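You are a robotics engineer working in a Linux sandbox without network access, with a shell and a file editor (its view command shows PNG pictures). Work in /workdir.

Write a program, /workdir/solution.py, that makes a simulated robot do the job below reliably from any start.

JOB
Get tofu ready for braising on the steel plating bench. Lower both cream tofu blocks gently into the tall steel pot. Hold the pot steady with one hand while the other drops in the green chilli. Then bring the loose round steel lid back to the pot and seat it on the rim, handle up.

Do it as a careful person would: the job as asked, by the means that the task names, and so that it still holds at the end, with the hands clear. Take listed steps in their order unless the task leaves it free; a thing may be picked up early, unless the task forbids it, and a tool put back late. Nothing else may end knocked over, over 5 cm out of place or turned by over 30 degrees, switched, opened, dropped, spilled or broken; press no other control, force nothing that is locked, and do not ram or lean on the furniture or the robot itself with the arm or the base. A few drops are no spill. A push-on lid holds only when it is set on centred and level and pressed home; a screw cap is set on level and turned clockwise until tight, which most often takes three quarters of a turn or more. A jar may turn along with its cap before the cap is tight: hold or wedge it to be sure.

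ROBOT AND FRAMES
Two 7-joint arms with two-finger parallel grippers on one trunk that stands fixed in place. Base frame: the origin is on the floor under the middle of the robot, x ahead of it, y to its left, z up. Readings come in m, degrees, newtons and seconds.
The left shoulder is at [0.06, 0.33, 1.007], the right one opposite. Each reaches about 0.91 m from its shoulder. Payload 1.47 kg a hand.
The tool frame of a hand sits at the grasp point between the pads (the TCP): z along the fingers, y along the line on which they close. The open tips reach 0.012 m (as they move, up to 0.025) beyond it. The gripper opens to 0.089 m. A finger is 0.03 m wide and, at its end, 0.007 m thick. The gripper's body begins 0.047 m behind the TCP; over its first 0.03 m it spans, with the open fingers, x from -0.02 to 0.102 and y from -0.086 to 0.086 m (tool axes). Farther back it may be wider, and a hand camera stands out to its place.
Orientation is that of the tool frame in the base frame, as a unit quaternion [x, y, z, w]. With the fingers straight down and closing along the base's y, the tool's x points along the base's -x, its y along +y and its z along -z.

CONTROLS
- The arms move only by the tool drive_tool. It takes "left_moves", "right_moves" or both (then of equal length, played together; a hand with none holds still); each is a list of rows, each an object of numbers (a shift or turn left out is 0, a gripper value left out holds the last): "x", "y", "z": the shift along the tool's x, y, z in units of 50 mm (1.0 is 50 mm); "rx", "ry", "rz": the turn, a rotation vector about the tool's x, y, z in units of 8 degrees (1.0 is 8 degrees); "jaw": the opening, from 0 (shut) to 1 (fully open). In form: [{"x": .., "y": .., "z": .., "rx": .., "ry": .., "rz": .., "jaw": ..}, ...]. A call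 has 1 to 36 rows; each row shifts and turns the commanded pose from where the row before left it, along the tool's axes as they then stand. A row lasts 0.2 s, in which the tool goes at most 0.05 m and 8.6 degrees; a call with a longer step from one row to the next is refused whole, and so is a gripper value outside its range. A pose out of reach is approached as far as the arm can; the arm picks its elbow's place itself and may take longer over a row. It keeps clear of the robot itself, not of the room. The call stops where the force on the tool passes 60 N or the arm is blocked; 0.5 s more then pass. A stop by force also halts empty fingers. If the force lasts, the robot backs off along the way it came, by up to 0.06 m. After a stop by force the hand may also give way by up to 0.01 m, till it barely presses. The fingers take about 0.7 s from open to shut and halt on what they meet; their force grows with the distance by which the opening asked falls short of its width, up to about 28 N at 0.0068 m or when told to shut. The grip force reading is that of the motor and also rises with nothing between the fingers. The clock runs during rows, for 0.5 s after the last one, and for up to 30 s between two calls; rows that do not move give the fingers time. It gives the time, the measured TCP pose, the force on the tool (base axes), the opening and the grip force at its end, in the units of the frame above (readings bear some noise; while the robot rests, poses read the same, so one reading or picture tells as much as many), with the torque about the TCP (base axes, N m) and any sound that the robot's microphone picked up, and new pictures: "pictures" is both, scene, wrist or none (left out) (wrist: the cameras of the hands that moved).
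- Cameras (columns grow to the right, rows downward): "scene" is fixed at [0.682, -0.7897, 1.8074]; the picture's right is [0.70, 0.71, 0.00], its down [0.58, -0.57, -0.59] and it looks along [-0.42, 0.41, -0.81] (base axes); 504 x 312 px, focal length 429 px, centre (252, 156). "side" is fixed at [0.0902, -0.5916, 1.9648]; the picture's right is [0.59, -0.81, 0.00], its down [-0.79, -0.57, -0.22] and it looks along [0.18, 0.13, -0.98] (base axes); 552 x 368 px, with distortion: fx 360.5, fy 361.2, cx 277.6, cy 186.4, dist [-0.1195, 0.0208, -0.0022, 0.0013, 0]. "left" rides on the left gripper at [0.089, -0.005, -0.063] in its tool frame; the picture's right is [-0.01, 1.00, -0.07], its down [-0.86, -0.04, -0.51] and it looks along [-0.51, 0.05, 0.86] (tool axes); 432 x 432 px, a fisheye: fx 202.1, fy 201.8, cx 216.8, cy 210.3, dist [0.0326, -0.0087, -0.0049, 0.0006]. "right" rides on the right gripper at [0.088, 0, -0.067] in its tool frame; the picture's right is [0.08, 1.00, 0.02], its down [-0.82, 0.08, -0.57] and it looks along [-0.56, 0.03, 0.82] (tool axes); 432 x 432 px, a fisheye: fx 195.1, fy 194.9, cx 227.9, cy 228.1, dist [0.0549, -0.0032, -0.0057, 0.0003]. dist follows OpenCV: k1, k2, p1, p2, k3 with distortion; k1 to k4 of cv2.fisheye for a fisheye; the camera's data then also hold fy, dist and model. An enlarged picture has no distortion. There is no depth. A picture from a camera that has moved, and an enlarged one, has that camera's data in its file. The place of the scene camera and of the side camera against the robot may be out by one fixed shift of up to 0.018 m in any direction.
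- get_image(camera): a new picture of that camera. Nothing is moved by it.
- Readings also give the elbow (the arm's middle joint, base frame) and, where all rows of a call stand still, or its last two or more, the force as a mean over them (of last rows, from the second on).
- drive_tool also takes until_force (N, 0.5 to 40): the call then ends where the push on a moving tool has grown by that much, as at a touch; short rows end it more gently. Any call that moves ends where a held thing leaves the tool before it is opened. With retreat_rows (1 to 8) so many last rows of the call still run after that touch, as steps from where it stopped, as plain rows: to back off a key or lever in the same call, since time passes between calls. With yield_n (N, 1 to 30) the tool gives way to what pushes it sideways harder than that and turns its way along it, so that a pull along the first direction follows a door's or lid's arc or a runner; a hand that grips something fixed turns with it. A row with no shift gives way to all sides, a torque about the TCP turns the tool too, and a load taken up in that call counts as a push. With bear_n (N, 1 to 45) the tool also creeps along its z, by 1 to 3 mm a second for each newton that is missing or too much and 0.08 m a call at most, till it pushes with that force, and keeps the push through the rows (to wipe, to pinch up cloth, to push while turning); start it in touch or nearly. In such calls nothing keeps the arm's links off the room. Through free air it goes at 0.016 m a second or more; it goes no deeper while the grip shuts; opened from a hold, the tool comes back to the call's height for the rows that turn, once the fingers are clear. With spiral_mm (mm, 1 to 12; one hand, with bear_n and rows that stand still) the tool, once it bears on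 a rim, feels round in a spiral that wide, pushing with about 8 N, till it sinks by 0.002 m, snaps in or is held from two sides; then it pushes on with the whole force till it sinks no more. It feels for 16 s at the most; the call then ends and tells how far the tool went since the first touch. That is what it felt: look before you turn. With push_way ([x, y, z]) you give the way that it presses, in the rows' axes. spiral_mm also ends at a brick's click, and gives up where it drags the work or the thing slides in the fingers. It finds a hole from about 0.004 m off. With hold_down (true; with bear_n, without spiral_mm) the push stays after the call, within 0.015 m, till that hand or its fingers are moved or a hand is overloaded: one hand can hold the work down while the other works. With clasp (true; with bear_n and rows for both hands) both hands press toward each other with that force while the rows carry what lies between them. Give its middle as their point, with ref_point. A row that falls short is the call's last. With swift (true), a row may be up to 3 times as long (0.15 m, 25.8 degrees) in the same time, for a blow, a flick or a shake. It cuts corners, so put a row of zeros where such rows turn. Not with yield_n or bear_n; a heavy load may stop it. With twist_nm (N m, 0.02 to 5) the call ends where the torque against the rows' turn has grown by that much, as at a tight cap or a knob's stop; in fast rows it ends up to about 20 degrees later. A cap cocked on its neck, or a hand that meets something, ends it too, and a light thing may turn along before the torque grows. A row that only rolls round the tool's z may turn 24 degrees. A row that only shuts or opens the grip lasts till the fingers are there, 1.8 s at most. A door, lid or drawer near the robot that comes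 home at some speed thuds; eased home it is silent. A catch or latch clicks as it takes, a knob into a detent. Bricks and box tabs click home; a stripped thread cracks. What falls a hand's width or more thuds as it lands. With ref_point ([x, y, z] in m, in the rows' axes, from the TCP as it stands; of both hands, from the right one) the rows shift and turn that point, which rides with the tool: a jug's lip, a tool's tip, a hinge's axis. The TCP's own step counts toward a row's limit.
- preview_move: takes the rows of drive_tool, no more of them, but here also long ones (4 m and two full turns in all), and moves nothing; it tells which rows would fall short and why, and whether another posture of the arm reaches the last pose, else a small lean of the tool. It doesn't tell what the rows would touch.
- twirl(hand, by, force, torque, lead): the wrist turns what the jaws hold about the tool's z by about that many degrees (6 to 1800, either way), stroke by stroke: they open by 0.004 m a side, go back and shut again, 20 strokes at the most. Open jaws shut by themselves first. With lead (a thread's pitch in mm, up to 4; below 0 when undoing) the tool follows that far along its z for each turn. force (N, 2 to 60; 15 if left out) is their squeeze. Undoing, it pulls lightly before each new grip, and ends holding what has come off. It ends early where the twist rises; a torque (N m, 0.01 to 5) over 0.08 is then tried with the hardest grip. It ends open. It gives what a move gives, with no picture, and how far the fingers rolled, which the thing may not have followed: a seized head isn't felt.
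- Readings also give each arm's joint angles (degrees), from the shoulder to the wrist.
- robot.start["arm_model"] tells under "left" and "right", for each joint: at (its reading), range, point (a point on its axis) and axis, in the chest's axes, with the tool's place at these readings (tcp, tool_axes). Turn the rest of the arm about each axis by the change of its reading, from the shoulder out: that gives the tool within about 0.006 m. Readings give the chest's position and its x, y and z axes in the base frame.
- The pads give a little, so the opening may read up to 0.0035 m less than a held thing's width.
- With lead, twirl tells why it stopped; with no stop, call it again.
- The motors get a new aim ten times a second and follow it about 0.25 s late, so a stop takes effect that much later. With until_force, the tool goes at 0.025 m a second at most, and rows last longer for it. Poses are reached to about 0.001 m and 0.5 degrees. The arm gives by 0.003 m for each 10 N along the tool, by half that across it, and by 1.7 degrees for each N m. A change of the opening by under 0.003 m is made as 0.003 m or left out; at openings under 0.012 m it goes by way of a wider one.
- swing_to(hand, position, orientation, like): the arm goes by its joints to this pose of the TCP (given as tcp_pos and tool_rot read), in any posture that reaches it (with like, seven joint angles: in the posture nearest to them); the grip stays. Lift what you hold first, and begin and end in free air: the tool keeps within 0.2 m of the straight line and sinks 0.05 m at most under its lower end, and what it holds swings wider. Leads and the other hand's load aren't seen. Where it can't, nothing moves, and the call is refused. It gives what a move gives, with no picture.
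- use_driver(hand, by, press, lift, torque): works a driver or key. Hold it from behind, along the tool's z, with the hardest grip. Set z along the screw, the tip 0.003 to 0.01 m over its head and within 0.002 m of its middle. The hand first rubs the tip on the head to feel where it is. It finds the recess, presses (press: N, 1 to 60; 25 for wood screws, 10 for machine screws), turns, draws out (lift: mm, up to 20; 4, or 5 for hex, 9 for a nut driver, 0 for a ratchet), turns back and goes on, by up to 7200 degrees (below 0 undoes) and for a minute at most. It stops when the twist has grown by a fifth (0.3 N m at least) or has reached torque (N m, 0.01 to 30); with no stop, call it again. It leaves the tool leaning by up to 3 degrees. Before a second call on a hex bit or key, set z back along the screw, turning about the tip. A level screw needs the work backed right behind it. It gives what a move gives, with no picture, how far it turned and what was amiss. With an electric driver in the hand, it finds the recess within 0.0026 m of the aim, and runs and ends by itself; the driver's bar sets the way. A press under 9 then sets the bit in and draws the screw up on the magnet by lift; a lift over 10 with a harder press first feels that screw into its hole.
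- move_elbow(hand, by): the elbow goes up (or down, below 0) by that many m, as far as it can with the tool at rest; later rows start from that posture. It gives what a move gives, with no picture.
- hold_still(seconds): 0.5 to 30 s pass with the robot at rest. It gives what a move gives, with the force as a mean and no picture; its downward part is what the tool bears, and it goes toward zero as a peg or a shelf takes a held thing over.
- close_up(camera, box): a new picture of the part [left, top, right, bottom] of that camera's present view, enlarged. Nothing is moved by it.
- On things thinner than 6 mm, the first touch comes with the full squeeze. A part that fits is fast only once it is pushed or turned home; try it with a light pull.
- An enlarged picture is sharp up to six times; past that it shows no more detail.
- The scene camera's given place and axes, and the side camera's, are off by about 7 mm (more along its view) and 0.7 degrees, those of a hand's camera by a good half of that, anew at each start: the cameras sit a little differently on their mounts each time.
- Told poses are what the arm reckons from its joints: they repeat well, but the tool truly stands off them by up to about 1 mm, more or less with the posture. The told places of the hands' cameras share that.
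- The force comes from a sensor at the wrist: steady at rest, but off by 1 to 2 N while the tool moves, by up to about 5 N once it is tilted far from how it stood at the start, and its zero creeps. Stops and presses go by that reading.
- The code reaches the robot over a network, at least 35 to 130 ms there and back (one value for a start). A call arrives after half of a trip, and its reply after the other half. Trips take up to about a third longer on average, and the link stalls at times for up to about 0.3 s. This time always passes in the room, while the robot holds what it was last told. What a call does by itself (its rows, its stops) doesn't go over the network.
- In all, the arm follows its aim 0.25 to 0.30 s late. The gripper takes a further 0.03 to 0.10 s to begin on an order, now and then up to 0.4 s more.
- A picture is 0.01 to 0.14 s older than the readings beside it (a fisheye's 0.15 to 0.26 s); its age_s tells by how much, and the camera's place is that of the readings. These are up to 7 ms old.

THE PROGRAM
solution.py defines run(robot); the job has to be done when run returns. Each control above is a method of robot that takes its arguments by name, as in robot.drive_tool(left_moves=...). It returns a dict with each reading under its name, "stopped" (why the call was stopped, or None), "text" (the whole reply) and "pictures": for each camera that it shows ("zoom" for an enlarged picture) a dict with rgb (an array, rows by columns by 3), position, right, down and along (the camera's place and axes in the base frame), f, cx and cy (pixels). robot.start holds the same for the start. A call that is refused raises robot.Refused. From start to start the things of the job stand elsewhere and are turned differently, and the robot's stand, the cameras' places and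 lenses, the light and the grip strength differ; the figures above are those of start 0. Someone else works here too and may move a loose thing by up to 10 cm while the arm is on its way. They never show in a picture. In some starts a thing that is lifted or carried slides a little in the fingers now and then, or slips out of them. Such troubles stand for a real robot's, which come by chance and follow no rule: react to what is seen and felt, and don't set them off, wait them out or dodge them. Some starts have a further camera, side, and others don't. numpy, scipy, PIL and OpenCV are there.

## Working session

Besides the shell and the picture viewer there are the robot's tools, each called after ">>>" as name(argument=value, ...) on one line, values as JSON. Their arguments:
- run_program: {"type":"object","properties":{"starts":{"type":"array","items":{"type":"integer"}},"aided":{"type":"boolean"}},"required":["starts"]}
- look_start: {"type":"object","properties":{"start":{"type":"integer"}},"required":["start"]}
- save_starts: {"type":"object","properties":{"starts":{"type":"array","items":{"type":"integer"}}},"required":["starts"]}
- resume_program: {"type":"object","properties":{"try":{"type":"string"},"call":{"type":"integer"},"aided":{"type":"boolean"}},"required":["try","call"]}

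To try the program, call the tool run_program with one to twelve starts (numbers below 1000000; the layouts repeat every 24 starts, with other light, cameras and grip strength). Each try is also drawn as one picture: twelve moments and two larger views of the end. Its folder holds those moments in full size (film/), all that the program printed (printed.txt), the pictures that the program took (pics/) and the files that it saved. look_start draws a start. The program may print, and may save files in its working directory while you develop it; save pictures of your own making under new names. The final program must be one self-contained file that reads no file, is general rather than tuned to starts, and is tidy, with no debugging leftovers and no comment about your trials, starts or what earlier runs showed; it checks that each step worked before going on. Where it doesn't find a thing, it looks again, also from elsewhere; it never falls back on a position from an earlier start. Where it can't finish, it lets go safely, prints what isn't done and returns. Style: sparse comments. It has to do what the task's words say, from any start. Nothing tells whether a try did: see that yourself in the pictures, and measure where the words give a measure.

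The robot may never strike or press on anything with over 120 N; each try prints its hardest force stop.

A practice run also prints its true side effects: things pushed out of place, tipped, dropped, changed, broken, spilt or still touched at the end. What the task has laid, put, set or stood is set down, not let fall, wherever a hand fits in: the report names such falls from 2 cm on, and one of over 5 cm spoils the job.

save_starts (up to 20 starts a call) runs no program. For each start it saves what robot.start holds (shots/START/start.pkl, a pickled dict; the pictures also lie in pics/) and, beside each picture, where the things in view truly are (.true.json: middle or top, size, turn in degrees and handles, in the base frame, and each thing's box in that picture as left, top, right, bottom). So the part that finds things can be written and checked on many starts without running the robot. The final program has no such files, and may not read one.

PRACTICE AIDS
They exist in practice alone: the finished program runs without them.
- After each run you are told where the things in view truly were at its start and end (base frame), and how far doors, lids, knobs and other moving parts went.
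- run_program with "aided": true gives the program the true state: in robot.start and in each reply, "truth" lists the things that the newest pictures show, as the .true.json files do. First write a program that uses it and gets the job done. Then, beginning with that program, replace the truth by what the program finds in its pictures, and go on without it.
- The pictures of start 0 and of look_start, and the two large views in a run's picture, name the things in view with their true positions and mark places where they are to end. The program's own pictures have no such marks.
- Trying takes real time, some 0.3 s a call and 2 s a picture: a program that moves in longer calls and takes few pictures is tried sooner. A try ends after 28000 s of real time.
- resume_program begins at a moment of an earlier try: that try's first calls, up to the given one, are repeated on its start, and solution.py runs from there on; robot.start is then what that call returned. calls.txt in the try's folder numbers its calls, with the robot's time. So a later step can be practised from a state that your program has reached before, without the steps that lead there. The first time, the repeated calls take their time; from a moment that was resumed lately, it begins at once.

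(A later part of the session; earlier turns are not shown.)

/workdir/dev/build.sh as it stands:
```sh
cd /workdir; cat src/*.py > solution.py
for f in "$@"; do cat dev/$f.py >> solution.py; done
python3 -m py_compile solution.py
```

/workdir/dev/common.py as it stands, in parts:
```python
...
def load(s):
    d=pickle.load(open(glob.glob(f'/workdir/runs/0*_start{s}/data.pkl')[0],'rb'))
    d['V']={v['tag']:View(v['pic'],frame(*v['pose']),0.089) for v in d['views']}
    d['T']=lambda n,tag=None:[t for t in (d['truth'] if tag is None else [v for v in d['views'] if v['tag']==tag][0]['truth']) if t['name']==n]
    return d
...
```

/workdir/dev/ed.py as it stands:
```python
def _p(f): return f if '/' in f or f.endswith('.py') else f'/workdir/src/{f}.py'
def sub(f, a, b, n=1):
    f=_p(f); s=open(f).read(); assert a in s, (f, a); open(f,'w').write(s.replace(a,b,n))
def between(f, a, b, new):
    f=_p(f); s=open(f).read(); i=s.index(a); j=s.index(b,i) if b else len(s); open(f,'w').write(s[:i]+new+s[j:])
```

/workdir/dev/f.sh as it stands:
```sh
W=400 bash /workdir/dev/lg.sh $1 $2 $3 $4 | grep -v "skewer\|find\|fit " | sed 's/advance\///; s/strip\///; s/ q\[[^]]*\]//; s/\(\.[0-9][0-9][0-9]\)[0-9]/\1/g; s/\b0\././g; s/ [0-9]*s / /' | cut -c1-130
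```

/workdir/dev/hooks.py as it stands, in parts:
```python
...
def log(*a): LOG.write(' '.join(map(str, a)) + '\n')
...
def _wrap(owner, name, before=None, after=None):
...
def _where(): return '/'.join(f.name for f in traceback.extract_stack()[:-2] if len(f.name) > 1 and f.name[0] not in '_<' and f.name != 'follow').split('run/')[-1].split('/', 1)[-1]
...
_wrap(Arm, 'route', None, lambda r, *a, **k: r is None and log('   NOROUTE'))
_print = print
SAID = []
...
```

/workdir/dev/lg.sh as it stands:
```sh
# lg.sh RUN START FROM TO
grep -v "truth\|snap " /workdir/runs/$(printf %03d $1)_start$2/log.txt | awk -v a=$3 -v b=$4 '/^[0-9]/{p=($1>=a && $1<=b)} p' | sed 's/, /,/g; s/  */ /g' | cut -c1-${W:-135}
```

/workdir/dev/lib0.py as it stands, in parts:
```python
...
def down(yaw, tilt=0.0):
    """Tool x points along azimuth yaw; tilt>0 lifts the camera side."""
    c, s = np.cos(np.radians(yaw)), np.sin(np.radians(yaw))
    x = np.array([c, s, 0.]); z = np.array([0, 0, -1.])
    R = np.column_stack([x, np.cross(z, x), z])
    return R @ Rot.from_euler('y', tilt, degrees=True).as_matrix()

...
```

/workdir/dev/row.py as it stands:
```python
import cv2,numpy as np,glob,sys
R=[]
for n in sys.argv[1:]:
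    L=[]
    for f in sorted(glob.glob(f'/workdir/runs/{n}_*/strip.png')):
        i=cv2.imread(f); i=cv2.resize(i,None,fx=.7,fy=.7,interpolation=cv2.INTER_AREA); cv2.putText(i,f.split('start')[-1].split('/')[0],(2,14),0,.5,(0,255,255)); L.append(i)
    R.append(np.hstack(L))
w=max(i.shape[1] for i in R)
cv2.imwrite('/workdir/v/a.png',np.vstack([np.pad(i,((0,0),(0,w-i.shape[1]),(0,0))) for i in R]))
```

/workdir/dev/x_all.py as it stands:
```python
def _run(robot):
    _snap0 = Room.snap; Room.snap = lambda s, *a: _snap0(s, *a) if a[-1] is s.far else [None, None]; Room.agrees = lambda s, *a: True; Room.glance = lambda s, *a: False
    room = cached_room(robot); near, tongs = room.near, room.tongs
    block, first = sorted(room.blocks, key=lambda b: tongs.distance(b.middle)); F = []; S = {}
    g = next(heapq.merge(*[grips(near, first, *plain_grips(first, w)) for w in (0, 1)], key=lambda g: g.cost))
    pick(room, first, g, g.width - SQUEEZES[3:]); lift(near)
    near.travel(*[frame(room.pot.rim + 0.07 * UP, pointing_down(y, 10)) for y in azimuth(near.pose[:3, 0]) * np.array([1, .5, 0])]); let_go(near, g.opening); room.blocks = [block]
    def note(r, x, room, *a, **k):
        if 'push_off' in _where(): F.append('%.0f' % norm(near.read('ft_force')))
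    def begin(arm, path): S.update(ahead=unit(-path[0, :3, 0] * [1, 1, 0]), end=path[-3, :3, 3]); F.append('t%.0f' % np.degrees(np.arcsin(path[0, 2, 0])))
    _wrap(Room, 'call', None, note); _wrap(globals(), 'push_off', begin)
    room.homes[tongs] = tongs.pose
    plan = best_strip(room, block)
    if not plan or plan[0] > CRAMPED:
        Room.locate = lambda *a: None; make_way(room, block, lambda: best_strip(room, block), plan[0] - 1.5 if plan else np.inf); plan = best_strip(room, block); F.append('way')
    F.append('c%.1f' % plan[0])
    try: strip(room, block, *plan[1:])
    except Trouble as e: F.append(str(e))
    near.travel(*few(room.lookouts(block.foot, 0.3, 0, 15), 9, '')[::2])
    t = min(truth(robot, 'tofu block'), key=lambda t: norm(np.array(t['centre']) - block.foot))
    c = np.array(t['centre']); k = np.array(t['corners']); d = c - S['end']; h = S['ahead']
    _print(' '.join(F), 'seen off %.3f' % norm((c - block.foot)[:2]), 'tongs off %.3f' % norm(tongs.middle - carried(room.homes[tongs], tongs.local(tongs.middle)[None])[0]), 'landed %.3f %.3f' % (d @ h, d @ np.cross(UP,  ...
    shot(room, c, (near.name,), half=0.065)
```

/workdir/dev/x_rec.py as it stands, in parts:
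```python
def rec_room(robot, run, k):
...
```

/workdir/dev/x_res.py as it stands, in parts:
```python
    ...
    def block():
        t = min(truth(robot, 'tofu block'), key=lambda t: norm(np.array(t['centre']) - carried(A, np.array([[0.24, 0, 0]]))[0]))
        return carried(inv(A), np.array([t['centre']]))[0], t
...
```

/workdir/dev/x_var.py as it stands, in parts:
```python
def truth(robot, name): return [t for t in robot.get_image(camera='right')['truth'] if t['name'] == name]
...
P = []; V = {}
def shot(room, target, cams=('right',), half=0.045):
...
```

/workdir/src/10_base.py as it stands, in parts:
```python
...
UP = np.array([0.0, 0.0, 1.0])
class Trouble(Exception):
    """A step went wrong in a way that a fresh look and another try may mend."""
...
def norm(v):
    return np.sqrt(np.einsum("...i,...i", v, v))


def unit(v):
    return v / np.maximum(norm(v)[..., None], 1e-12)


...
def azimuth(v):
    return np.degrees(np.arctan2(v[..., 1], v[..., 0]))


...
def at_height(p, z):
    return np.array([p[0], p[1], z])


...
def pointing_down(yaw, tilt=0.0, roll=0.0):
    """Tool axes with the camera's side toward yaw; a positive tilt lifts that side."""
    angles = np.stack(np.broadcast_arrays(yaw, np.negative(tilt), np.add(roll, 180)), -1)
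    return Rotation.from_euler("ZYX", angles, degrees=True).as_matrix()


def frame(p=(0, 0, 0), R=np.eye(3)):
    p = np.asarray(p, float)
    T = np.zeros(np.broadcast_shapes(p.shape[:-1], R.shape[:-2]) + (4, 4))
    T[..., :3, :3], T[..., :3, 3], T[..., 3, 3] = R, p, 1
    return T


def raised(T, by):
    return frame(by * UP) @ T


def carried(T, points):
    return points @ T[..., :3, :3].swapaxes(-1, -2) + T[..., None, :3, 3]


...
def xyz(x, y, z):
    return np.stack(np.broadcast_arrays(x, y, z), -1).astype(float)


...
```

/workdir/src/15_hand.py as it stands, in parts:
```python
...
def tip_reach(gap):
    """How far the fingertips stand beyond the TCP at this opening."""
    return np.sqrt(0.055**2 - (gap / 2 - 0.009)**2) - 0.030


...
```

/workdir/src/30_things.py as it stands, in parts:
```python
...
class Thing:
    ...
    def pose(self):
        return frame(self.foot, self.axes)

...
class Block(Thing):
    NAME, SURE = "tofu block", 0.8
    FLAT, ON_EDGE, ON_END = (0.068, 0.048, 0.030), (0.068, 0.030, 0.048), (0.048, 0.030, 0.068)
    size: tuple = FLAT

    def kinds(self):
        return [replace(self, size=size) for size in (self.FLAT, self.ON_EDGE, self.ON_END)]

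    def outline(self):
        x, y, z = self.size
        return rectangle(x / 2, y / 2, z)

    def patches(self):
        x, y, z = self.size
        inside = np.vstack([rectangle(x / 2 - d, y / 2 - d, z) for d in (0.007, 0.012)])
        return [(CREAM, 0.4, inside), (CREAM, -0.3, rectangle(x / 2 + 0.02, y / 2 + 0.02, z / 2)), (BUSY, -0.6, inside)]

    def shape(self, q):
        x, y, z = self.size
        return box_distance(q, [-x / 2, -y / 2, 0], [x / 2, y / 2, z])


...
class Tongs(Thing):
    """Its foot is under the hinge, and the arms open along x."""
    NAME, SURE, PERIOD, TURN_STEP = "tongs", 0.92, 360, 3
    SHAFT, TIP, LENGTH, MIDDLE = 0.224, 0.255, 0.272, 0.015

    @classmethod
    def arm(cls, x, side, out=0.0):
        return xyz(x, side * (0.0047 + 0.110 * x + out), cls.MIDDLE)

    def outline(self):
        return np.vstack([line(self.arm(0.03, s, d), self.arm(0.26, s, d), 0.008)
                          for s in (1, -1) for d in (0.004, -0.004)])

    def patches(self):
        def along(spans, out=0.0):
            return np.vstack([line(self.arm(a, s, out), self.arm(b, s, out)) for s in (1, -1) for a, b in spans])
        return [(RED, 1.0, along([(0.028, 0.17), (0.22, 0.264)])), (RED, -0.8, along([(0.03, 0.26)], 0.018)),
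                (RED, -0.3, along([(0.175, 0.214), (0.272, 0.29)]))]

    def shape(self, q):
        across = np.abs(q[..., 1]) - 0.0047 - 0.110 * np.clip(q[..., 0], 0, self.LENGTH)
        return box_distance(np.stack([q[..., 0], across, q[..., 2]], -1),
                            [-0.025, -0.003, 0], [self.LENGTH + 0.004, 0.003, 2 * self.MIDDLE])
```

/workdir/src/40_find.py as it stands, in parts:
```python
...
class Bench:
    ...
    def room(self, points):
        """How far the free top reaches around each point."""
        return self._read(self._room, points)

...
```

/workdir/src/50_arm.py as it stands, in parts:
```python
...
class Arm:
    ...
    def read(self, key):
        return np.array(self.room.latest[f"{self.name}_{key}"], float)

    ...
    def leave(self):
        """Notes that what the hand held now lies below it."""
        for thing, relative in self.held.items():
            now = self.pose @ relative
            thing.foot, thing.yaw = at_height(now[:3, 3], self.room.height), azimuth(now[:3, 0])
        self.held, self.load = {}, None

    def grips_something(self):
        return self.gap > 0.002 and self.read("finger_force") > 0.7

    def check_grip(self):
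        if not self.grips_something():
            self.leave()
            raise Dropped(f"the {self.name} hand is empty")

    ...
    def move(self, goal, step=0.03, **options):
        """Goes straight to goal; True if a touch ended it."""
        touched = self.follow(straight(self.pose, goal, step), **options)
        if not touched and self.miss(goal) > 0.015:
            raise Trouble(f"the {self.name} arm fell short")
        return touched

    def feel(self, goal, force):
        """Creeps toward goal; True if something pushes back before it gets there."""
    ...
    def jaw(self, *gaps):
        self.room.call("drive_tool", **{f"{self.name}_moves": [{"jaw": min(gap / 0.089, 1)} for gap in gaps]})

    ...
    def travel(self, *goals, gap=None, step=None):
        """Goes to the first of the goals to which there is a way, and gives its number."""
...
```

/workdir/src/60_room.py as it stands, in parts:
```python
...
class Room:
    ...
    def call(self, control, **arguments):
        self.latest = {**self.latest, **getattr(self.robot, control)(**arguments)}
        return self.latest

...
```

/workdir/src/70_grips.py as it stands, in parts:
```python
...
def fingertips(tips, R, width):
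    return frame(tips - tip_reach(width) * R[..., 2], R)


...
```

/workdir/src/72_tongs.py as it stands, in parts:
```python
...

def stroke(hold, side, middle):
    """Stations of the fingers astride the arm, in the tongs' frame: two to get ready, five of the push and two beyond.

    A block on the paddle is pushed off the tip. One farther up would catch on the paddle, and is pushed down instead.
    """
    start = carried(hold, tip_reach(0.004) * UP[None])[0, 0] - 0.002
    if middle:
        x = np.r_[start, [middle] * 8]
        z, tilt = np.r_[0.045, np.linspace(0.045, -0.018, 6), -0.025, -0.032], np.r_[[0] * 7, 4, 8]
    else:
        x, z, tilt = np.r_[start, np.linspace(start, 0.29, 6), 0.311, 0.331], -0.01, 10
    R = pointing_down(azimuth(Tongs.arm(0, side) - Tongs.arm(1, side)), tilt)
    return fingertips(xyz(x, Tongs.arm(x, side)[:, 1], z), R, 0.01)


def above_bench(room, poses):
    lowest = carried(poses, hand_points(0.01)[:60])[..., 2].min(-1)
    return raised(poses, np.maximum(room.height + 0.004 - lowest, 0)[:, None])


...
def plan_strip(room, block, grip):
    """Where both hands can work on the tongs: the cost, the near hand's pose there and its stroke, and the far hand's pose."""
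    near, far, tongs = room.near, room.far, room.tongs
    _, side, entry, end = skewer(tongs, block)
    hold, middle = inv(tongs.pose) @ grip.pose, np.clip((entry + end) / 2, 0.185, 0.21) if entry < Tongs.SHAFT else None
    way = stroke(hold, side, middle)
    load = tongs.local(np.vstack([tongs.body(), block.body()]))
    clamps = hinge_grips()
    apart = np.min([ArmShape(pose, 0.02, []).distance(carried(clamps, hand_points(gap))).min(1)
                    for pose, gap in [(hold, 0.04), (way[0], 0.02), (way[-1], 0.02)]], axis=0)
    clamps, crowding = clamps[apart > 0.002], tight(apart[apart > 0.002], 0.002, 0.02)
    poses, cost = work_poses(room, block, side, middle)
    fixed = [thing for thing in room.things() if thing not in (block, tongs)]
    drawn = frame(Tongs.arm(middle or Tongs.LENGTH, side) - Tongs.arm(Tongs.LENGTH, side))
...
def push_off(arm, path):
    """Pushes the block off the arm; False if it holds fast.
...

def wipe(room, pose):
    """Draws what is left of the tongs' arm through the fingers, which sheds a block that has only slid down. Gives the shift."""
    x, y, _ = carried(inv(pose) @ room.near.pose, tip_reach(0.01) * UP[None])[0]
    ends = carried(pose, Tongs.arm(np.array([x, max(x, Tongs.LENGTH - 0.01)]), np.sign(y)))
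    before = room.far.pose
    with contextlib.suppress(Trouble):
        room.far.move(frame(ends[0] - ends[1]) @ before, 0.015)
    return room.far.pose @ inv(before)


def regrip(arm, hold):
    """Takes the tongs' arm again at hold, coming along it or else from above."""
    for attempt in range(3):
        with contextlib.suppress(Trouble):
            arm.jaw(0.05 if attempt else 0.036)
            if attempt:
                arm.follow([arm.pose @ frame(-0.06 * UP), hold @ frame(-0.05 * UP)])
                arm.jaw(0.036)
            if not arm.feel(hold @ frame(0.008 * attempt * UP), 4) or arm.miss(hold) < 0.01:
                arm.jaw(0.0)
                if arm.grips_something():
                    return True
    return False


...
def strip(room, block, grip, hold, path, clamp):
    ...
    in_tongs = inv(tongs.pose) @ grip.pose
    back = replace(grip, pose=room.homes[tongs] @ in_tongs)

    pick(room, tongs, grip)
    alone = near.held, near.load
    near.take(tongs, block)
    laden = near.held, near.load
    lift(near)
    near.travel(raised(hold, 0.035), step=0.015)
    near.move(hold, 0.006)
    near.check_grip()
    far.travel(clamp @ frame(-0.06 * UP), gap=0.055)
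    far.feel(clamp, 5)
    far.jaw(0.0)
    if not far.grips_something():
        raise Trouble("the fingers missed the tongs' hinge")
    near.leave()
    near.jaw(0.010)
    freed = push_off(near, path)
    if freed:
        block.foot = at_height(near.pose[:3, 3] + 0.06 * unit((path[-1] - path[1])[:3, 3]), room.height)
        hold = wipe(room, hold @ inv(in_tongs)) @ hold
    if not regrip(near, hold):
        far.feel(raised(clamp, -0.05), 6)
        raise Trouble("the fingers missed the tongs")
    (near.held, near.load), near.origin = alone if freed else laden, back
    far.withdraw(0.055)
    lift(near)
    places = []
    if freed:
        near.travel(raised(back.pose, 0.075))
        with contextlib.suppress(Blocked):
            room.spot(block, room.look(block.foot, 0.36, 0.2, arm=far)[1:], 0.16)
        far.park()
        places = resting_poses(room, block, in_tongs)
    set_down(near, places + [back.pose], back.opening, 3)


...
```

```bash
cd /workdir; cat src/*.py > bak/v104.py; cat > dev/e_.py <<'E'
from ed import *
sub('50_arm', '''    def grips_something(self):''', '''    def weight(self):
        self.room.call("hold_still", seconds=1)
        return -self.read("ft_force")[2]

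    def grips_something(self):''')
between('72_tongs', 'def stroke(', 'def above_bench', '''def astride(side, x, z, tilt=0):
    """Poses in the tongs' frame with the fingers on both sides of an arm, their tips at these lengths and heights."""
    R = pointing_down(azimuth(Tongs.arm(0, side) - Tongs.arm(1, side)), tilt)
    return fingertips(xyz(x, Tongs.arm(x, side)[..., 1], z), R, 0.01)


def stroke(side, start, middle):
    """Stations of the fingers: two to get ready, five of the push and two beyond.

    A block on the paddle is pushed off the tip. One farther up would catch on the paddle, and is pushed down instead.
    """
    if middle:
        depths = np.r_[0.045, np.linspace(0.045, -0.018, 6), -0.025, -0.032]
        return astride(side, np.r_[start, [middle] * 8], depths, np.r_[[0] * 7, 4, 8])
    return astride(side, np.r_[start, np.linspace(start, 0.29, 6), 0.311, 0.331], -0.01, 10)


''')
sub('72_tongs', "way = stroke(hold, side, middle)", "way = stroke(side, carried(hold, tip_reach(0.004) * UP[None])[0, 0] - 0.002, middle)")
sub('72_tongs', '''def regrip(''', '''def unhook(room, pose, side):
    """Draws a corner that clings to the tongs' arm back onto the plain shaft, and pushes it down there."""
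    near, far = room.near, room.far
    rise = max(room.height + 0.105 - carried(pose, Tongs.arm(0.176, side)[None])[0, 2], 0)
    with contextlib.suppress(Trouble):
        near.move(pose @ astride(side, 0.203, -0.005), 0.01)
        near.move(raised(pose, rise) @ astride(side, 0.203, 0.045), 0.015)
        far.move(raised(far.pose, rise), 0.012)
        push_off(near, raised(pose, rise) @ stroke(side, 0.203, 0.176))


def regrip(''')
between('72_tongs', 'def wipe(', 'def unhook', '''def wipe(room, pose, side):
    """Draws what is left of the tongs' arm through the fingers, which sheds a block that has only slid down."""
    x = carried(inv(pose) @ room.near.pose, tip_reach(0.01) * UP[None])[0, 0]
    ends = carried(pose, Tongs.arm(np.array([x, max(x, Tongs.LENGTH - 0.01)]), side))
    with contextlib.suppress(Trouble):
        room.far.move(frame(ends[0] - ends[1]) @ room.far.pose, 0.015)


''')
between('72_tongs', "    near.travel(raised(hold, 0.035), step=0.015)", "    (near.held, near.load), near.origin", '''    near.travel(raised(hold, 0.035), step=0.015)
    burden = near.weight()
    near.move(hold, 0.006)
    near.check_grip()
    far.travel(clamp @ frame(-0.06 * UP), gap=0.055)
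    burden += far.weight()
    far.feel(clamp, 5)
    far.jaw(0.0)
    if not far.grips_something():
        raise Trouble("the fingers missed the tongs' hinge")
    near.leave()
    near.jaw(0.010)
    burden -= near.weight()
    clamped, side = inv(far.pose) @ hold @ inv(in_tongs), np.sign(in_tongs[1, 3])
    freed = push_off(near, path)
    if freed:
        block.foot = at_height(near.pose[:3, 3] + 0.06 * unit((path[-1] - path[1])[:3, 3]), room.height)
        wipe(room, far.pose @ clamped, side)
    if not freed or far.weight() > burden - Block.WEIGHT / 2:
        unhook(room, far.pose @ clamped, side)
        block.foot = at_height(near.pose[:3, 3], room.height)
        freed = far.weight() < burden - Block.WEIGHT / 2
    if not regrip(near, far.pose @ clamped @ in_tongs):
        far.feel(raised(clamp, -0.05), 6)
        raise Trouble("the fingers missed the tongs")
''')
sub('30_things', '''    NAME, SURE = "tofu block", 0.8''', '''    NAME, SURE, WEIGHT = "tofu block", 0.8, 0.95''')
sub('/workdir/dev/x_all.py', "    room.homes[tongs]", "    _wrap(Arm, 'weight', None, lambda r, x, a: F.append('%s%.2f' % ('nf'[a is room.far], r)))\n    room.homes[tongs]")
sub('/workdir/dev/hooks.py', "_print = print", "_wrap(Arm, 'weight', None, lambda r, x, a: log('   weight', a.name, round(r, 2)))\n_print = print")
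E
cd dev; python3 e_.py; cd ..; grep -n "def xyz" -A4 src/10_base.py; grep -n "def pointing_down" -A8 src/*.py; bash dev/build.sh hooks world x_var x_all
```

```text
103:def xyz(x, y, z):
104-    return np.stack(np.broadcast_arrays(x, y, z), -1).astype(float)
105-
106-
107-def choices(*values):
src/10_base.py:75:def pointing_down(yaw, tilt=0.0, roll=0.0):
src/10_base.py-76-    """Tool axes with the camera's side toward yaw; a positive tilt lifts that side."""
src/10_base.py-77-    angles = np.stack(np.broadcast_arrays(yaw, np.negative(tilt), np.add(roll, 180)), -1)
src/10_base.py-78-    return Rotation.from_euler("ZYX", angles, degrees=True).as_matrix()
src/10_base.py-79-
src/10_base.py-80-
src/10_base.py-81-def frame(p=(0, 0, 0), R=np.eye(3)):
src/10_base.py-82-    p = np.asarray(p, float)
src/10_base.py-83-    T = np.zeros(np.broadcast_shapes(p.shape[:-1], R.shape[:-2]) + (4, 4))
```

>>> run_program(starts=[132,123,134], aided=true)

```text
start 132: the program ran to its end; ended at 161 s after 58 calls; force stops 0; side effects: none; picture: runs/106_start132/film.png
truly, at the start (base frame, m): tofu block middle [0.508, -0.411, 0.844]; soup pot middle [0.401, -0.507, 0.919], turned -47.0 degrees; tofu block middle [0.612, -0.323, 0.845]; chilli middle [0.673, -0.225, 0.839], turned -160.0 degrees; pot lid middle [0.1, -0.675, 0.849], turned -179.0 degrees
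truly, at the end (base frame, m): tofu block middle [0.331, -0.486, 0.86]; soup pot middle [0.303, -0.509, 0.919], turned -47.0 degrees; tofu block middle [0.465, -0.416, 0.854]; chilli middle [0.673, -0.225, 0.839], turned -160.0 degrees; pot lid middle [0.1, -0.675, 0.849], turned -179.0 degrees; induction plate heat dial middle [0.618, -0.539, 0.866], turned to 210.0 degrees (shut 210.0, open 0.0); tongs middle [0.679, -0.376, 0.844], turned -170.0 degrees; bench cloth middle [0.533, -0.762, 0.831], its own corners [[0.636, -0.729, 0.83], [0.635, -0.729, 0.832], [0.482, -0.855, 0.832], [0.484, -0.857, 0.83]], 53% lying open
truly, parts that move: induction plate heat dial turns from 210 (shut) to 0 (open) degrees: 210 at the start, 210 to 210 on the way, 210 at the end
way c4.4 n1.90 f0.30 n-0.40 t42 1 1 1 f1.60 seen off 0.013 tongs off 0.000 landed -0.051 -0.020 sides [28. 70. 32. 68.] top 0.049

start 123: the program ran to its end; ended at 169 s after 64 calls; force stops 0; side effects: none; picture: runs/106_start123/film.png
truly, at the start (base frame, m): tofu block middle [0.557, -0.275, 0.833]; soup pot middle [0.424, -0.371, 0.908], turned 125.0 degrees; tofu block middle [0.644, -0.175, 0.833]; chilli middle [0.56, -0.065, 0.828], turned 129.0 degrees; pot lid middle [0.262, -0.527, 0.838], turned 159.0 degrees
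truly, at the end (base frame, m): tofu block middle [0.512, -0.423, 0.849]; soup pot middle [0.497, -0.442, 0.908], turned 125.0 degrees; tofu block middle [0.621, -0.181, 0.823]; chilli middle [0.56, -0.065, 0.828], turned 129.0 degrees; pot lid middle [0.262, -0.527, 0.838], turned 159.0 degrees; tongs middle [0.749, -0.209, 0.834], turned -167.0 degrees; induction plate heat dial middle [0.685, -0.386, 0.855], turned to 210.0 degrees (shut 210.0, open 0.0); side plate middle [0.736, 0.074, 0.853], turned 115.0 degrees; side plate middle [0.736, 0.073, 0.842], turned -103.0 degrees; side plate middle [0.738, 0.073, 0.832], turned 110.0 degrees; sizzle board middle [0.949, -0.012, 0.926], turned 159.0 degrees; sizzle board middle [0.948, -0.012, 0.902], turned 159.0 degrees; sizzle board middle [0.948, -0.013, 0.878], turned 158.0 degrees; induction plate middle [0.87, -0.441, 0.851], turned -131.0 degrees; sizzle plate middle [0.885, -0.455, 0.901], turned 139.0 degrees; sizzle board middle [0.947, -0.013, 0.854], turned 159.0 degrees
truly, parts that move: induction plate heat dial turns from 210 (shut) to 0 (open) degrees: 210 at the start, 210 to 210 on the way, 210 at the end
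way c6.7 n2.10 f-0.80 n-0.20 t54 1 0 4 3 3 f10.30 t53 1 1 0 f1.90 seen off 0.024 tongs off 0.000 landed -0.078 0.021 sides [81. 27. 66. 27.] top 0.054

start 134: the program ran to its end; ended at 123 s after 60 calls; force stops 0; side effects: none; picture: runs/106_start134/film.png
truly, at the start (base frame, m): tofu block middle [0.565, -0.299, 0.827]; soup pot middle [0.384, -0.392, 0.902], turned -111.0 degrees; tofu block middle [0.648, -0.2, 0.829]; chilli middle [0.588, -0.092, 0.822], turned -142.0 degrees; pot lid middle [0.12, -0.682, 0.832], turned 57.0 degrees
truly, at the end (base frame, m): tofu block middle [0.36, -0.382, 0.833]; soup pot middle [0.384, -0.392, 0.902], turned -111.0 degrees; tofu block middle [0.639, -0.204, 0.824]; chilli middle [0.588, -0.092, 0.822], turned -142.0 degrees; pot lid middle [0.12, -0.682, 0.832], turned 57.0 degrees; induction plate heat dial middle [0.692, -0.41, 0.849], turned to 210.0 degrees (shut 210.0, open 0.0); tongs middle [0.765, -0.196, 0.828], turned -147.0 degrees; bench cloth middle [0.639, -0.642, 0.814], its own corners [[0.736, -0.595, 0.813], [0.735, -0.596, 0.815], [0.601, -0.741, 0.815], [0.604, -0.743, 0.813]], 53% lying open; induction plate middle [0.877, -0.466, 0.845], turned -131.0 degrees; sizzle plate middle [0.892, -0.479, 0.896], turned 139.0 degrees; takeaway tray middle [0.399, -0.694, 0.836], turned -136.0 degrees; takeaway tray middle [0.399, -0.694, 0.83], turned -136.0 degrees
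truly, parts that move: induction plate heat dial turns from 210 (shut) to 0 (open) degrees: 210 at the start, 210 to 210 on the way, 210 at the end
c5.0 n1.20 f-0.10 n-1.20 t54 2 2 12 11 9 8 7 7 9 10 5 5 f0.50 seen off 0.195 tongs off 0.001 landed 0.065 -0.186 sides [68. 47. 69. 48.] top 0.036
```

```bash
cd /workdir; bash dev/f.sh 106 123 33 47 | cut -c1-130; bash dev/f.sh 106 134 33 42 | cut -c1-160; python3 dev/row.py 106
```

```text
33 push_off/move r[.454,-.216,.911] F[-.1,.4,.2] g10.0/.1 
34 push_off r[.500,-.193,.875] F[-2.9,-1.4,2.9] g9.6/.1 
35 push_off r[.501,-.192,.874] F[-2.0,-.6,2.3] g9.6/.1 
36 push_off r[.504,-.191,.868] F[-.3,.2,2.9] g10.0/.0 
37 wipe/move l[.613,-.17,1.041] F[-7.8,-1.9,-10.6] g18.1/20.7 
 weight left 10.3
39 unhook/move r[.511,-.190,.913] F[.1,.2,-.1] g10.0/.2 
40 unhook/move r[.478,-.207,.949] F[-.3,.8,-.2] g10.0/.1 
41 unhook/move l[.620,-.166,1.051] F[-.6,-.5,-1.8] g18.1/20.7 
42 unhook/push_off/move r[.479,-.208,.949] F[-.4,.6,.0] g10.0/.0 
43 unhook/push_off/move r[.495,-.204,.970] F[-.3,.5,-.4] g10.0/.1 
44 unhook/push_off r[.541,-.180,.933] F[-.2,.4,.0] g10.0/.1 
 weight left 1.9
46 regrip/jaw r[.540,-.180,.933] F[-.3,.4,-.2] g35.9/.1 
47 regrip/feel/move r[.545,-.182,.977] F[-.3,.6,.1] g35.9/.0 
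33 push_off r[.551,-.336,.857] F[2.5,-1.5,8.6] g11.6/4.4 
34 push_off r[.552,-.335,.857] F[-1.3,-3.7,9.7] g11.2/3.3 
35 push_off/move r[.552,-.336,.859] F[2.8,1.1,3.5] g11.6/4.8 
36 push_off/move r[.551,-.344,.865] F[2.1,4.0,.8] g11.2/3.9 
37 unhook/move r[.553,-.355,.882] F[.9,1.7,1.1] g10.4/1.7 
38 unhook/move r[.555,-.381,.915] F[1.7,.5,1.2] g10.0/.0 the held thing left the tool
 weight left .5
40 regrip/jaw r[.555,-.381,.915] F[1.4,.9,.9] g36.0/.1 
41 regrip/feel/move r[.557,-.339,.915] F[2.4,.9,1.3] g36.0/.1 
42 regrip/jaw r[.557,-.339,.915] F[1.4,1.3,1.2] g4.0/25.6 
```

View /workdir/v/a.png

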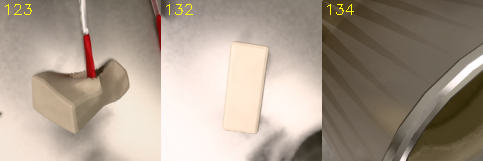

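```bash
cd /workdir; cat > dev/e_.py <<'E'
from ed import *
sub('72_tongs', "if entry < Tongs.SHAFT else None", "if entry + end < 2 * Tongs.SHAFT else None")
sub('30_things', "= 0.224, 0.255", "= 0.2195, 0.255")
between('72_tongs', "    with contextlib.suppress(Trouble):\n        near.move(pose @ astride", "def regrip", '''    higher = raised(pose, rise)
    for arm, goal in (near, pose @ astride(side, 0.203, -0.005)), (near, higher @ astride(side, 0.203, 0.045)), (far, raised(far.pose, rise)):
        with contextlib.suppress(Trouble):
            arm.move(goal, 0.012)
    push_off(near, higher @ stroke(side, 0.203, 0.176))


''')
E
cd dev; python3 e_.py; cd ..; bash dev/f.sh 103 171 0 400 | grep "push_off\|strip/jaw\|regrip\|skewer\|!!!" | cut -c1-130
```

```text
133 push_off/move r[.509,-.155,.885] F[-.1,-.4,.4] g10.0/.0 
134 push_off/move r[.509,-.155,.884] F[.1,-.4,.3] g10.0/.0 
135 push_off r[.551,-.262,.855] F[-6.6,16.7,6.9] g13.3/10.2 
136 push_off r[.553,-.274,.852] F[-6.1,18.0,7.8] g12.9/10.5 
137 push_off r[.559,-.289,.853] F[-7.3,21.6,7.5] g13.3/10.4 
138 push_off r[.560,-.296,.851] F[-6.2,19.8,6.8] g13.3/11.4 
139 push_off r[.565,-.308,.852] F[-7.6,21.4,6.1] g14.1/12.5 
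140 push_off r[.566,-.312,.852] F[-6.9,19.6,5.6] g14.1/12.7 
141 push_off r[.566,-.312,.852] F[-6.9,19.0,5.4] g14.1/12.6 
142 push_off r[.567,-.312,.852] F[-6.5,17.2,4.5] g14.1/12.0 
143 push_off/move r[.564,-.307,.853] F[-5.0,14.3,2.7] g14.1/12.9 
144 push_off/move r[.562,-.300,.854] F[-3.6,10.9,1.4] g14.1/13.4 
145 push_off/move r[.559,-.292,.857] F[-2.7,8.3,-.2] g14.4/13.8 
146 push_off/move r[.556,-.285,.858] F[-1.5,6.1,-.3] g14.4/15.0 
147 push_off/move r[.554,-.278,.860] F[-.6,4.0,-1.1] g14.4/14.6 
148 push_off/move r[.553,-.27,.861] F[-.4,2.0,-1.3] g14.4/14.8 
149 push_off/move r[.549,-.262,.863] F[1.1,1.7,-1.7] g14.1/13.0 
150 push_off/move r[.546,-.255,.864] F[1.1,.1,-1.8] g14.1/12.8 
152 regrip/feel/move r[.513,-.160,.899] F[-.1,-.3,.3] g35.9/.1 
153 regrip/jaw r[.513,-.161,.898] F[-.2,.1,.2] g4.1/26.1 
190 push_off/move r[.561,-.145,.891] F[.0,-.4,.4] g10.0/.0 
191 push_off/move r[.560,-.145,.890] F[.3,-.3,.3] g10.0/.0 
192 push_off r[.570,-.258,.854] F[-1.3,10.4,3.9] g12.6/7.3 
193 push_off r[.571,-.267,.852] F[-1.5,11.0,4.4] g12.6/8.6 
194 push_off r[.572,-.284,.852] F[-1.7,11.5,3.5] g12.9/9.1 
195 push_off r[.573,-.288,.852] F[-1.6,10.5,3.3] g12.9/8.6 
196 push_off r[.574,-.304,.851] F[-1.5,10.9,2.8] g12.6/9.0 
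197 push_off r[.574,-.306,.852] F[-1.6,10.0,2.0] g12.6/9.0 
198 push_off r[.574,-.304,.852] F[-1.5,10.2,2.6] g12.6/9.1 
199 push_off r[.575,-.306,.853] F[-1.7,9.8,2.5] g12.6/9.1 
200 push_off/move r[.574,-.300,.854] F[-1.2,7.5,1.6] g12.9/9.8 
201 push_off/move r[.574,-.292,.855] F[-1.2,6.6,1.5] g12.9/9.5 
202 push_off/move r[.573,-.283,.858] F[-1.0,5.5,.7] g12.9/10.0 
203 push_off/move r[.573,-.277,.860] F[-.9,3.3,.0] g12.9/10.0 
204 push_off/move r[.572,-.272,.861] F[-.1,-4.1,-3.2] g12.9/9.7 
206 regrip/feel/move r[.572,-.269,.862] F[-.5,.0,.0] g35.9/.3 TOUCH
207 regrip/feel/move r[.572,-.270,.868] F[-.4,-1.8,-.3] g35.9/.4 TOUCH
208 regrip/feel/move r[.572,-.271,.874] F[.0,-2.0,-1.4] g35.9/.2 TOUCH
209 regrip/feel/move r[.572,-.268,.874] F[.5,-1.5,-1.5] g35.9/1.1 TOUCH
210 regrip/feel/move r[.572,-.266,.874] F[.5,-.7,-1.1] g36.3/1.0 TOUCH
211 regrip/feel/move r[.571,-.264,.875] F[.7,-.8,-1.7] g36.3/1.0 TOUCH
212 regrip/feel/move r[.571,-.262,.874] F[.6,-.7,-1.3] g36.3/1.0 TOUCH
213 regrip/feel/move r[.571,-.260,.874] F[.7,-.8,-1.2] g36.3/.9 TOUCH
!!! Trying again,since the fingers missed the tongs.
!!! Stopped,since the tongs is nowhere to be seen. Not done: both tofu blocks into the pot; the chilli into the held pot; the lid 
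```

```bash
cd /workdir; cat > dev/x_u.py <<'E'
def tongs_pose(run, n=0):
    r = pickle.load(open(f'/workdir/runs/{run}/rec.pkl', 'rb'))
    side = int(float([l for l in open(f'/workdir/runs/{run}/log.txt') if 'skewer' in l][0].replace('[', ' ').split()[2]))
    F = r['follows']; ks = [k for k in range(len(F) - 2) if [len(F[k + i][2]) for i in range(3)] == [5, 1, 2] and np.allclose(F[k][2][-1], F[k + 1][2][0])]
    p = F[ks[n]][2]; d = norm((p[1] - p[0])[:3, 3]) / np.hypot(1, 0.11)
    return p[0] @ inv(astride(side, 0.29 - 4 * d, -0.01, 10)), side
def blk(room): return np.array(min(truth(room.robot, 'tofu block'), key=lambda t: norm(np.array(t['centre']) - room.near.pose[:3, 3]))['centre'])
def pics(room, c, half=0.06):
    shot(room, c, ('right', 'left', 'scene'), half=half); n = len(P) // 3
    cv2.imwrite('strip.png', np.vstack([np.hstack(P[3 * i:3 * i + 3]) for i in range(n)])[..., ::-1])
E
cat > dev/x_a.py <<'E'
def _run(robot):
    room = rec_room(robot, '103_start171', 20); near, far = room.near, room.far
    pose, side = tongs_pose('103_start171')
    _print(inv(pose) @ near.pose @ [0, 0, .025, 1], room.height)
    _wrap(globals(), 'push_off', lambda *a: pics(room, carried(pose, Tongs.arm(.21, side)[None])[0] + .03 * UP))
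    unhook(room, pose, side)
    _print(far.weight(), blk(room))
    pics(room, carried(pose, Tongs.arm(.21, side)[None])[0] + .02 * UP)
E
bash dev/build.sh hooks x_var x_rec x_u x_a
```

```text
(no output)
```

>>> resume_program(try="103_start171", call=137, aided=true)

```text
start 171: the program ran to its end; ended at 303 s after 32 calls; force stops 0; side effects: tongs was pushed out of place; tongs is still touched; tongs/arm is still touched; picture: runs/107_start171/film.png
truly, at the start (base frame, m): tofu block middle [0.557, -0.275, 0.833]; soup pot middle [0.424, -0.371, 0.908], turned 125.0 degrees; tofu block middle [0.644, -0.175, 0.833]; chilli middle [0.56, -0.065, 0.828], turned 129.0 degrees; pot lid middle [0.262, -0.527, 0.838], turned 159.0 degrees
truly, at the end (base frame, m): tofu block middle [0.435, -0.339, 0.858]; soup pot middle [0.424, -0.371, 0.908], turned 125.0 degrees; tofu block middle [0.543, -0.29, 0.851]; chilli middle [0.56, -0.065, 0.828], turned 129.0 degrees; pot lid middle [0.262, -0.527, 0.838], turned 159.0 degrees; tongs middle [0.53, -0.129, 0.925], turned -63.0 degrees; induction plate heat dial middle [0.685, -0.386, 0.855], turned to 210.0 degrees (shut 210.0, open 0.0); side plate middle [0.736, 0.074, 0.853], turned 115.0 degrees; side plate middle [0.736, 0.073, 0.842], turned -103.0 degrees; side plate middle [0.738, 0.073, 0.832], turned 110.0 degrees; side plate middle [0.598, -0.217, 0.598], turned 52.0 degrees; side plate middle [0.599, -0.217, 0.587], turned -175.0 degrees; side plate middle [0.599, -0.218, 0.576], turned -63.0 degrees; side plate middle [0.599, -0.217, 0.565], turned -123.0 degrees; side plate middle [0.599, -0.217, 0.554], turned 56.0 degrees; side plate middle [0.599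, -0.218, 0.543], turned 115.0 degrees
truly, parts that move: induction plate heat dial turns from 210 (shut) to 0 (open) degrees: 210 at the start, 210 to 210 on the way, 210 at the end
[0.2974 0.0371 0.0138 1.    ] 0.81850909166053
0.2 [ 0.543 -0.29   0.851]
```

View /workdir/runs/107_start171/strip.png

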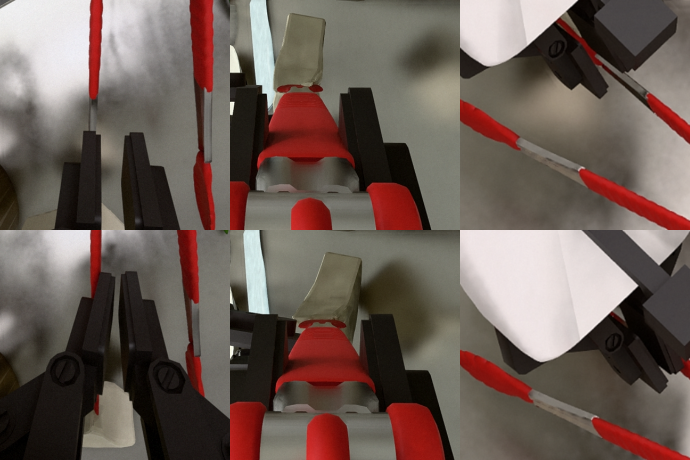

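```bash
cd /workdir; bash dev/f.sh 107 171 0 400 | cut -c1-130
```

```text
1 move r[.528,-.213,.869] F[.4,-.3,.2] g9.6/.2 the held thing left the tool
2 move r[.533,-.214,.963] F[-.1,.0,.1] g9.2/.1 
3 move l[.483,-.062,.972] F[.0,.4,-1.5] g18.1/27.7 
4 push_off/move r[.533,-.212,.964] F[-.1,-.2,.1] g9.2/.1 
5 push_off/move r[.524,-.189,.974] F[.1,-.2,.2] g9.2/.1 
6 push_off r[.517,-.171,.924] F[-1.7,-6.0,15.1] g11.5/4.0 
7 push_off r[.516,-.169,.920] F[-1.7,-8.0,23.2] g14.1/8.6 
8 push_off r[.515,-.169,.916] F[-4.7,-9.1,35.3] g18.1/19.0 
9 push_off r[.517,-.168,.908] F[.2,-1.3,4.4] g18.5/20.5 the held thing left the tool
10 push_off r[.514,-.169,.905] F[1.3,-3.4,10.7] g18.5/20.4 
11 push_off r[.514,-.168,.905] F[-.3,-6.7,17.7] g18.5/20.4 
12 push_off r[.514,-.167,.905] F[.2,-8.0,23.7] g18.5/19.8 
13 push_off r[.514,-.167,.904] F[.0,-8.6,29.2] g18.5/20.2 
14 push_off/move r[.514,-.168,.905] F[3.3,-5.5,17.8] g18.5/20.3 
15 push_off/move r[.513,-.171,.910] F[3.3,-4.8,4.1] g18.5/20.0 
16 push_off/move r[.515,-.173,.923] F[1.5,-3.1,2.1] g18.5/19.9 
17 push_off/move r[.517,-.174,.931] F[.6,-1.4,1.5] g17.0/17.1 
18 push_off/move r[.520,-.177,.939] F[1.7,1.7,-.3] g9.6/.0 
 weight left .2
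cpu 1.17776415
```

```bash
cd /workdir; cat > dev/x_a.py <<'E'
def _run(robot):
    room = rec_room(robot, '103_start171', 20); near, far = room.near, room.far
    pose, side = tongs_pose('103_start171')
    for arm, goal in (near, pose @ astride(side, 0.203, -0.005)), (near, raised(pose, 0.1) @ astride(side, 0.203, 0.045)), (far, raised(far.pose, 0.08)):
        with contextlib.suppress(Trouble): arm.move(goal, 0.012)
        _print(far.weight(), blk(room))
    pics(room, blk(room), 0.08)
    near.move(frame(0.12 * unit(pose[:3, 0] * [1, 1, 0]) + 0.05 * side * pose[:3, 1] + 0.03 * UP) @ near.pose, 0.02)
    pics(room, blk(room), 0.08)
E
bash dev/build.sh hooks x_var x_rec x_u x_a
```

```text
(no output)
```

>>> resume_program(try="103_start171", call=137, aided=true)

```text
start 171: the program ran to its end; ended at 295 s after 24 calls; force stops 0; side effects: tongs was pushed out of place; tongs is still touched; tongs/arm is still touched; picture: runs/108_start171/film.png
truly, at the start (base frame, m): tofu block middle [0.557, -0.275, 0.833]; soup pot middle [0.424, -0.371, 0.908], turned 125.0 degrees; tofu block middle [0.644, -0.175, 0.833]; chilli middle [0.56, -0.065, 0.828], turned 129.0 degrees; pot lid middle [0.262, -0.527, 0.838], turned 159.0 degrees
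truly, at the end (base frame, m): soup pot middle [0.424, -0.371, 0.908], turned 125.0 degrees; tofu block middle [0.534, -0.29, 0.928]; chilli middle [0.56, -0.065, 0.828], turned 129.0 degrees; pot lid middle [0.262, -0.527, 0.838], turned 159.0 degrees; tongs middle [0.533, -0.137, 0.974], turned -64.0 degrees; induction plate heat dial middle [0.685, -0.386, 0.855], turned to 210.0 degrees (shut 210.0, open 0.0); side plate middle [0.736, 0.074, 0.853], turned 115.0 degrees; side plate middle [0.736, 0.073, 0.842], turned -103.0 degrees; side plate middle [0.738, 0.073, 0.832], turned 110.0 degrees; sizzle plate middle [0.885, -0.455, 0.901], turned 139.0 degrees; induction plate middle [0.87, -0.441, 0.851], turned -131.0 degrees; bench cloth middle [0.632, -0.619, 0.82], its own corners [[0.729, -0.571, 0.819], [0.728, -0.572, 0.821], [0.594, -0.718, 0.821], [0.597, -0.719, 0.819]], 53% lying open
truly, parts that move: induction plate heat dial turns from 210 (shut) to 0 (open) degrees: 210 at the start, 210 to 210 on the way, 210 at the end
-1.0 [ 0.538 -0.276  0.837]
-1.1 [ 0.538 -0.276  0.837]
1.2 [ 0.534 -0.29   0.928]
```

View /workdir/runs/108_start171/strip.png

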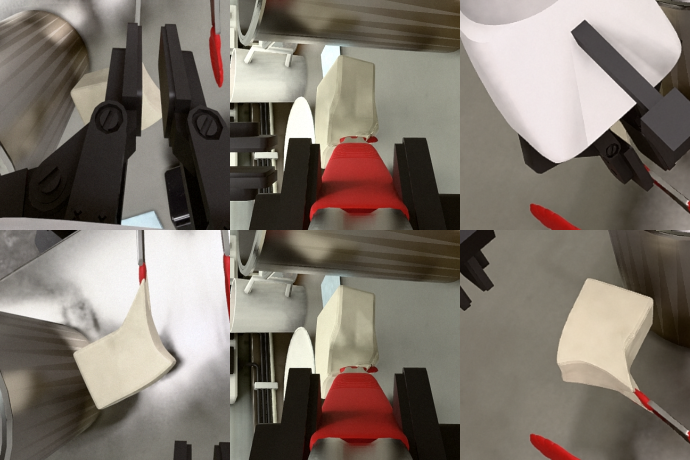

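```bash
cd /workdir; cat > dev/x_a.py <<'E'
def _run(robot):
    room = rec_room(robot, '103_start171', 20); near, far = room.near, room.far
    pose, side = tongs_pose('103_start171'); X = 0.236
    near.jaw(0.036); near.move(pose @ astride(side, 0.17, -0.005), 0.02); near.jaw(0); near.jaw(0.01)
    rise = room.height + 0.085 - carried(pose, Tongs.arm(X, side)[None])[0, 2]
    pose = raised(pose, rise)
    near.move(pose @ astride(side, 0.17, 0.045), 0.015); far.move(raised(far.pose, rise), 0.012)
    F = [far.weight()]
    _wrap(Room, 'call', None, lambda *a, **k: 'push_off' in _where() and F.append('%.0f' % norm(near.read('ft_force'))))
    F.append(push_off(near, pose @ stroke(side, 0.17, X)))
    near.jaw(0.036); near.move(pose @ astride(side, 0.3, 0.08), 0.02)
    _print(*F, far.weight(), blk(room))
    pics(room, blk(room), 0.08)
E
bash dev/build.sh hooks x_var x_rec x_u x_a
```

```text
(no output)
```

>>> resume_program(try="103_start171", call=137, aided=true)

```text
start 171: the program ran to its end; ended at 283 s after 2 calls; force stops 0; side effects: tongs was pushed out of place; tongs is still touched; tongs/arm is still touched; picture: runs/109_start171/film.png
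truly, at the start (base frame, m): tofu block middle [0.557, -0.275, 0.833]; soup pot middle [0.424, -0.371, 0.908], turned 125.0 degrees; tofu block middle [0.644, -0.175, 0.833]; chilli middle [0.56, -0.065, 0.828], turned 129.0 degrees; pot lid middle [0.262, -0.527, 0.838], turned 159.0 degrees
truly, at the end (base frame, m): soup pot middle [0.424, -0.371, 0.908], turned 125.0 degrees; tofu block middle [0.545, -0.278, 0.838]; chilli middle [0.56, -0.065, 0.828], turned 129.0 degrees; pot lid middle [0.262, -0.527, 0.838], turned 159.0 degrees; tongs middle [0.537, -0.124, 0.889], turned -62.0 degrees; induction plate heat dial middle [0.685, -0.386, 0.855], turned to 210.0 degrees (shut 210.0, open 0.0); side plate middle [0.599, -0.217, 0.62], turned -127.0 degrees; side plate middle [0.599, -0.217, 0.609], turned 11.0 degrees; side plate middle [0.736, 0.074, 0.853], turned 115.0 degrees; side plate middle [0.736, 0.073, 0.842], turned -103.0 degrees; side plate middle [0.598, -0.217, 0.598], turned 52.0 degrees; side plate middle [0.738, 0.073, 0.832], turned 110.0 degrees; side plate middle [0.599, -0.217, 0.587], turned -175.0 degrees; side plate middle [0.599, -0.218, 0.576], turned -63.0 degrees; side plate middle [0.599, -0.217, 0.565], turned -123.0 degrees; rice bowl middle [0.47, -0.348, 0.588], turned -90.0 degrees
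truly, parts that move: induction plate heat dial turns from 210 (shut) to 0 (open) degrees: 210 at the start, 210 to 210 on the way, 210 at the end
<run_path>.Trouble: the right arm fell short
```

View /workdir/runs/109_start171/strip.png

```text
The path /workdir/runs/109_start171/strip.png does not exist. Please provide a valid path.
```

```bash
cd /workdir; head -4 runs/109_start171/log.txt | cut -c1-220; sed -i 's/near.jaw(0.036); near.move(pose @ astride(side, 0.17, -0.005), 0.02); near.jaw(0)/near.jaw(0.036); near.follow([pose @ astride(side, 0.22, -0.005, 10), pose @ astride(side, 0.17, -0.005, 10)]); near.move(pose @ astride(side, 0.17, -0.005), 0.02); near.jaw(0)/' dev/x_a.py; bash dev/build.sh hooks x_var x_rec x_u x_a
```

```text
1 281s jaw r[0.5583, -0.28, 0.8536] F[-2.1, 4.5, 1.9] g35.5/0.9 q[27, 32, -40, 101, 46, 82, -142] 
2 283s move r[0.521, -0.1919, 0.8783] F[-0.2, -0.2, 0.4] g35.5/0.0 q[50, 17, -44, 115, 35, 63, -122] 
Traceback (most recent call last):
  File "solution.py", line 2155, in run
```

>>> resume_program(try="103_start171", call=137, aided=true)

```text
start 171: the program ran to its end; ended at 308 s after 31 calls; force stops 0; side effects: tongs was pushed out of place; tongs is still touched; tongs/arm is still touched; picture: runs/110_start171/film.png
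truly, at the start (base frame, m): tofu block middle [0.557, -0.275, 0.833]; soup pot middle [0.424, -0.371, 0.908], turned 125.0 degrees; tofu block middle [0.644, -0.175, 0.833]; chilli middle [0.56, -0.065, 0.828], turned 129.0 degrees; pot lid middle [0.262, -0.527, 0.838], turned 159.0 degrees
truly, at the end (base frame, m): soup pot middle [0.424, -0.371, 0.908], turned 125.0 degrees; tofu block middle [0.547, -0.275, 0.884]; chilli middle [0.56, -0.065, 0.828], turned 129.0 degrees; pot lid middle [0.262, -0.527, 0.838], turned 159.0 degrees; tongs middle [0.535, -0.125, 0.935], turned -63.0 degrees; induction plate heat dial middle [0.685, -0.386, 0.855], turned to 210.0 degrees (shut 210.0, open 0.0); side plate middle [0.736, 0.074, 0.853], turned 115.0 degrees; side plate middle [0.736, 0.073, 0.842], turned -103.0 degrees; side plate middle [0.738, 0.073, 0.832], turned 110.0 degrees; induction plate middle [0.87, -0.441, 0.851], turned -131.0 degrees; bench cloth middle [0.632, -0.619, 0.82], its own corners [[0.729, -0.571, 0.819], [0.728, -0.572, 0.821], [0.594, -0.718, 0.821], [0.597, -0.719, 0.819]], 53% lying open; sizzle plate middle [0.885, -0.455, 0.901], turned 139.0 degrees; side plate middle [0.599, -0.217, 0.587], turned -175.0 degrees; side plate middle [0.599, -0.218, 0.576], turned -63.0 degrees; side plate middle [0.599, -0.217, 0.565], turned -123.0 degrees; side plate middle [0.599, -0.217, 0.554], turned 56.0 degrees
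truly, parts that move: induction plate heat dial turns from 210 (shut) to 0 (open) degrees: 210 at the start, 210 to 210 on the way, 210 at the end
1.3 3 3 3 3 3 3 3 4 False 1.3 [ 0.547 -0.275  0.884]
```

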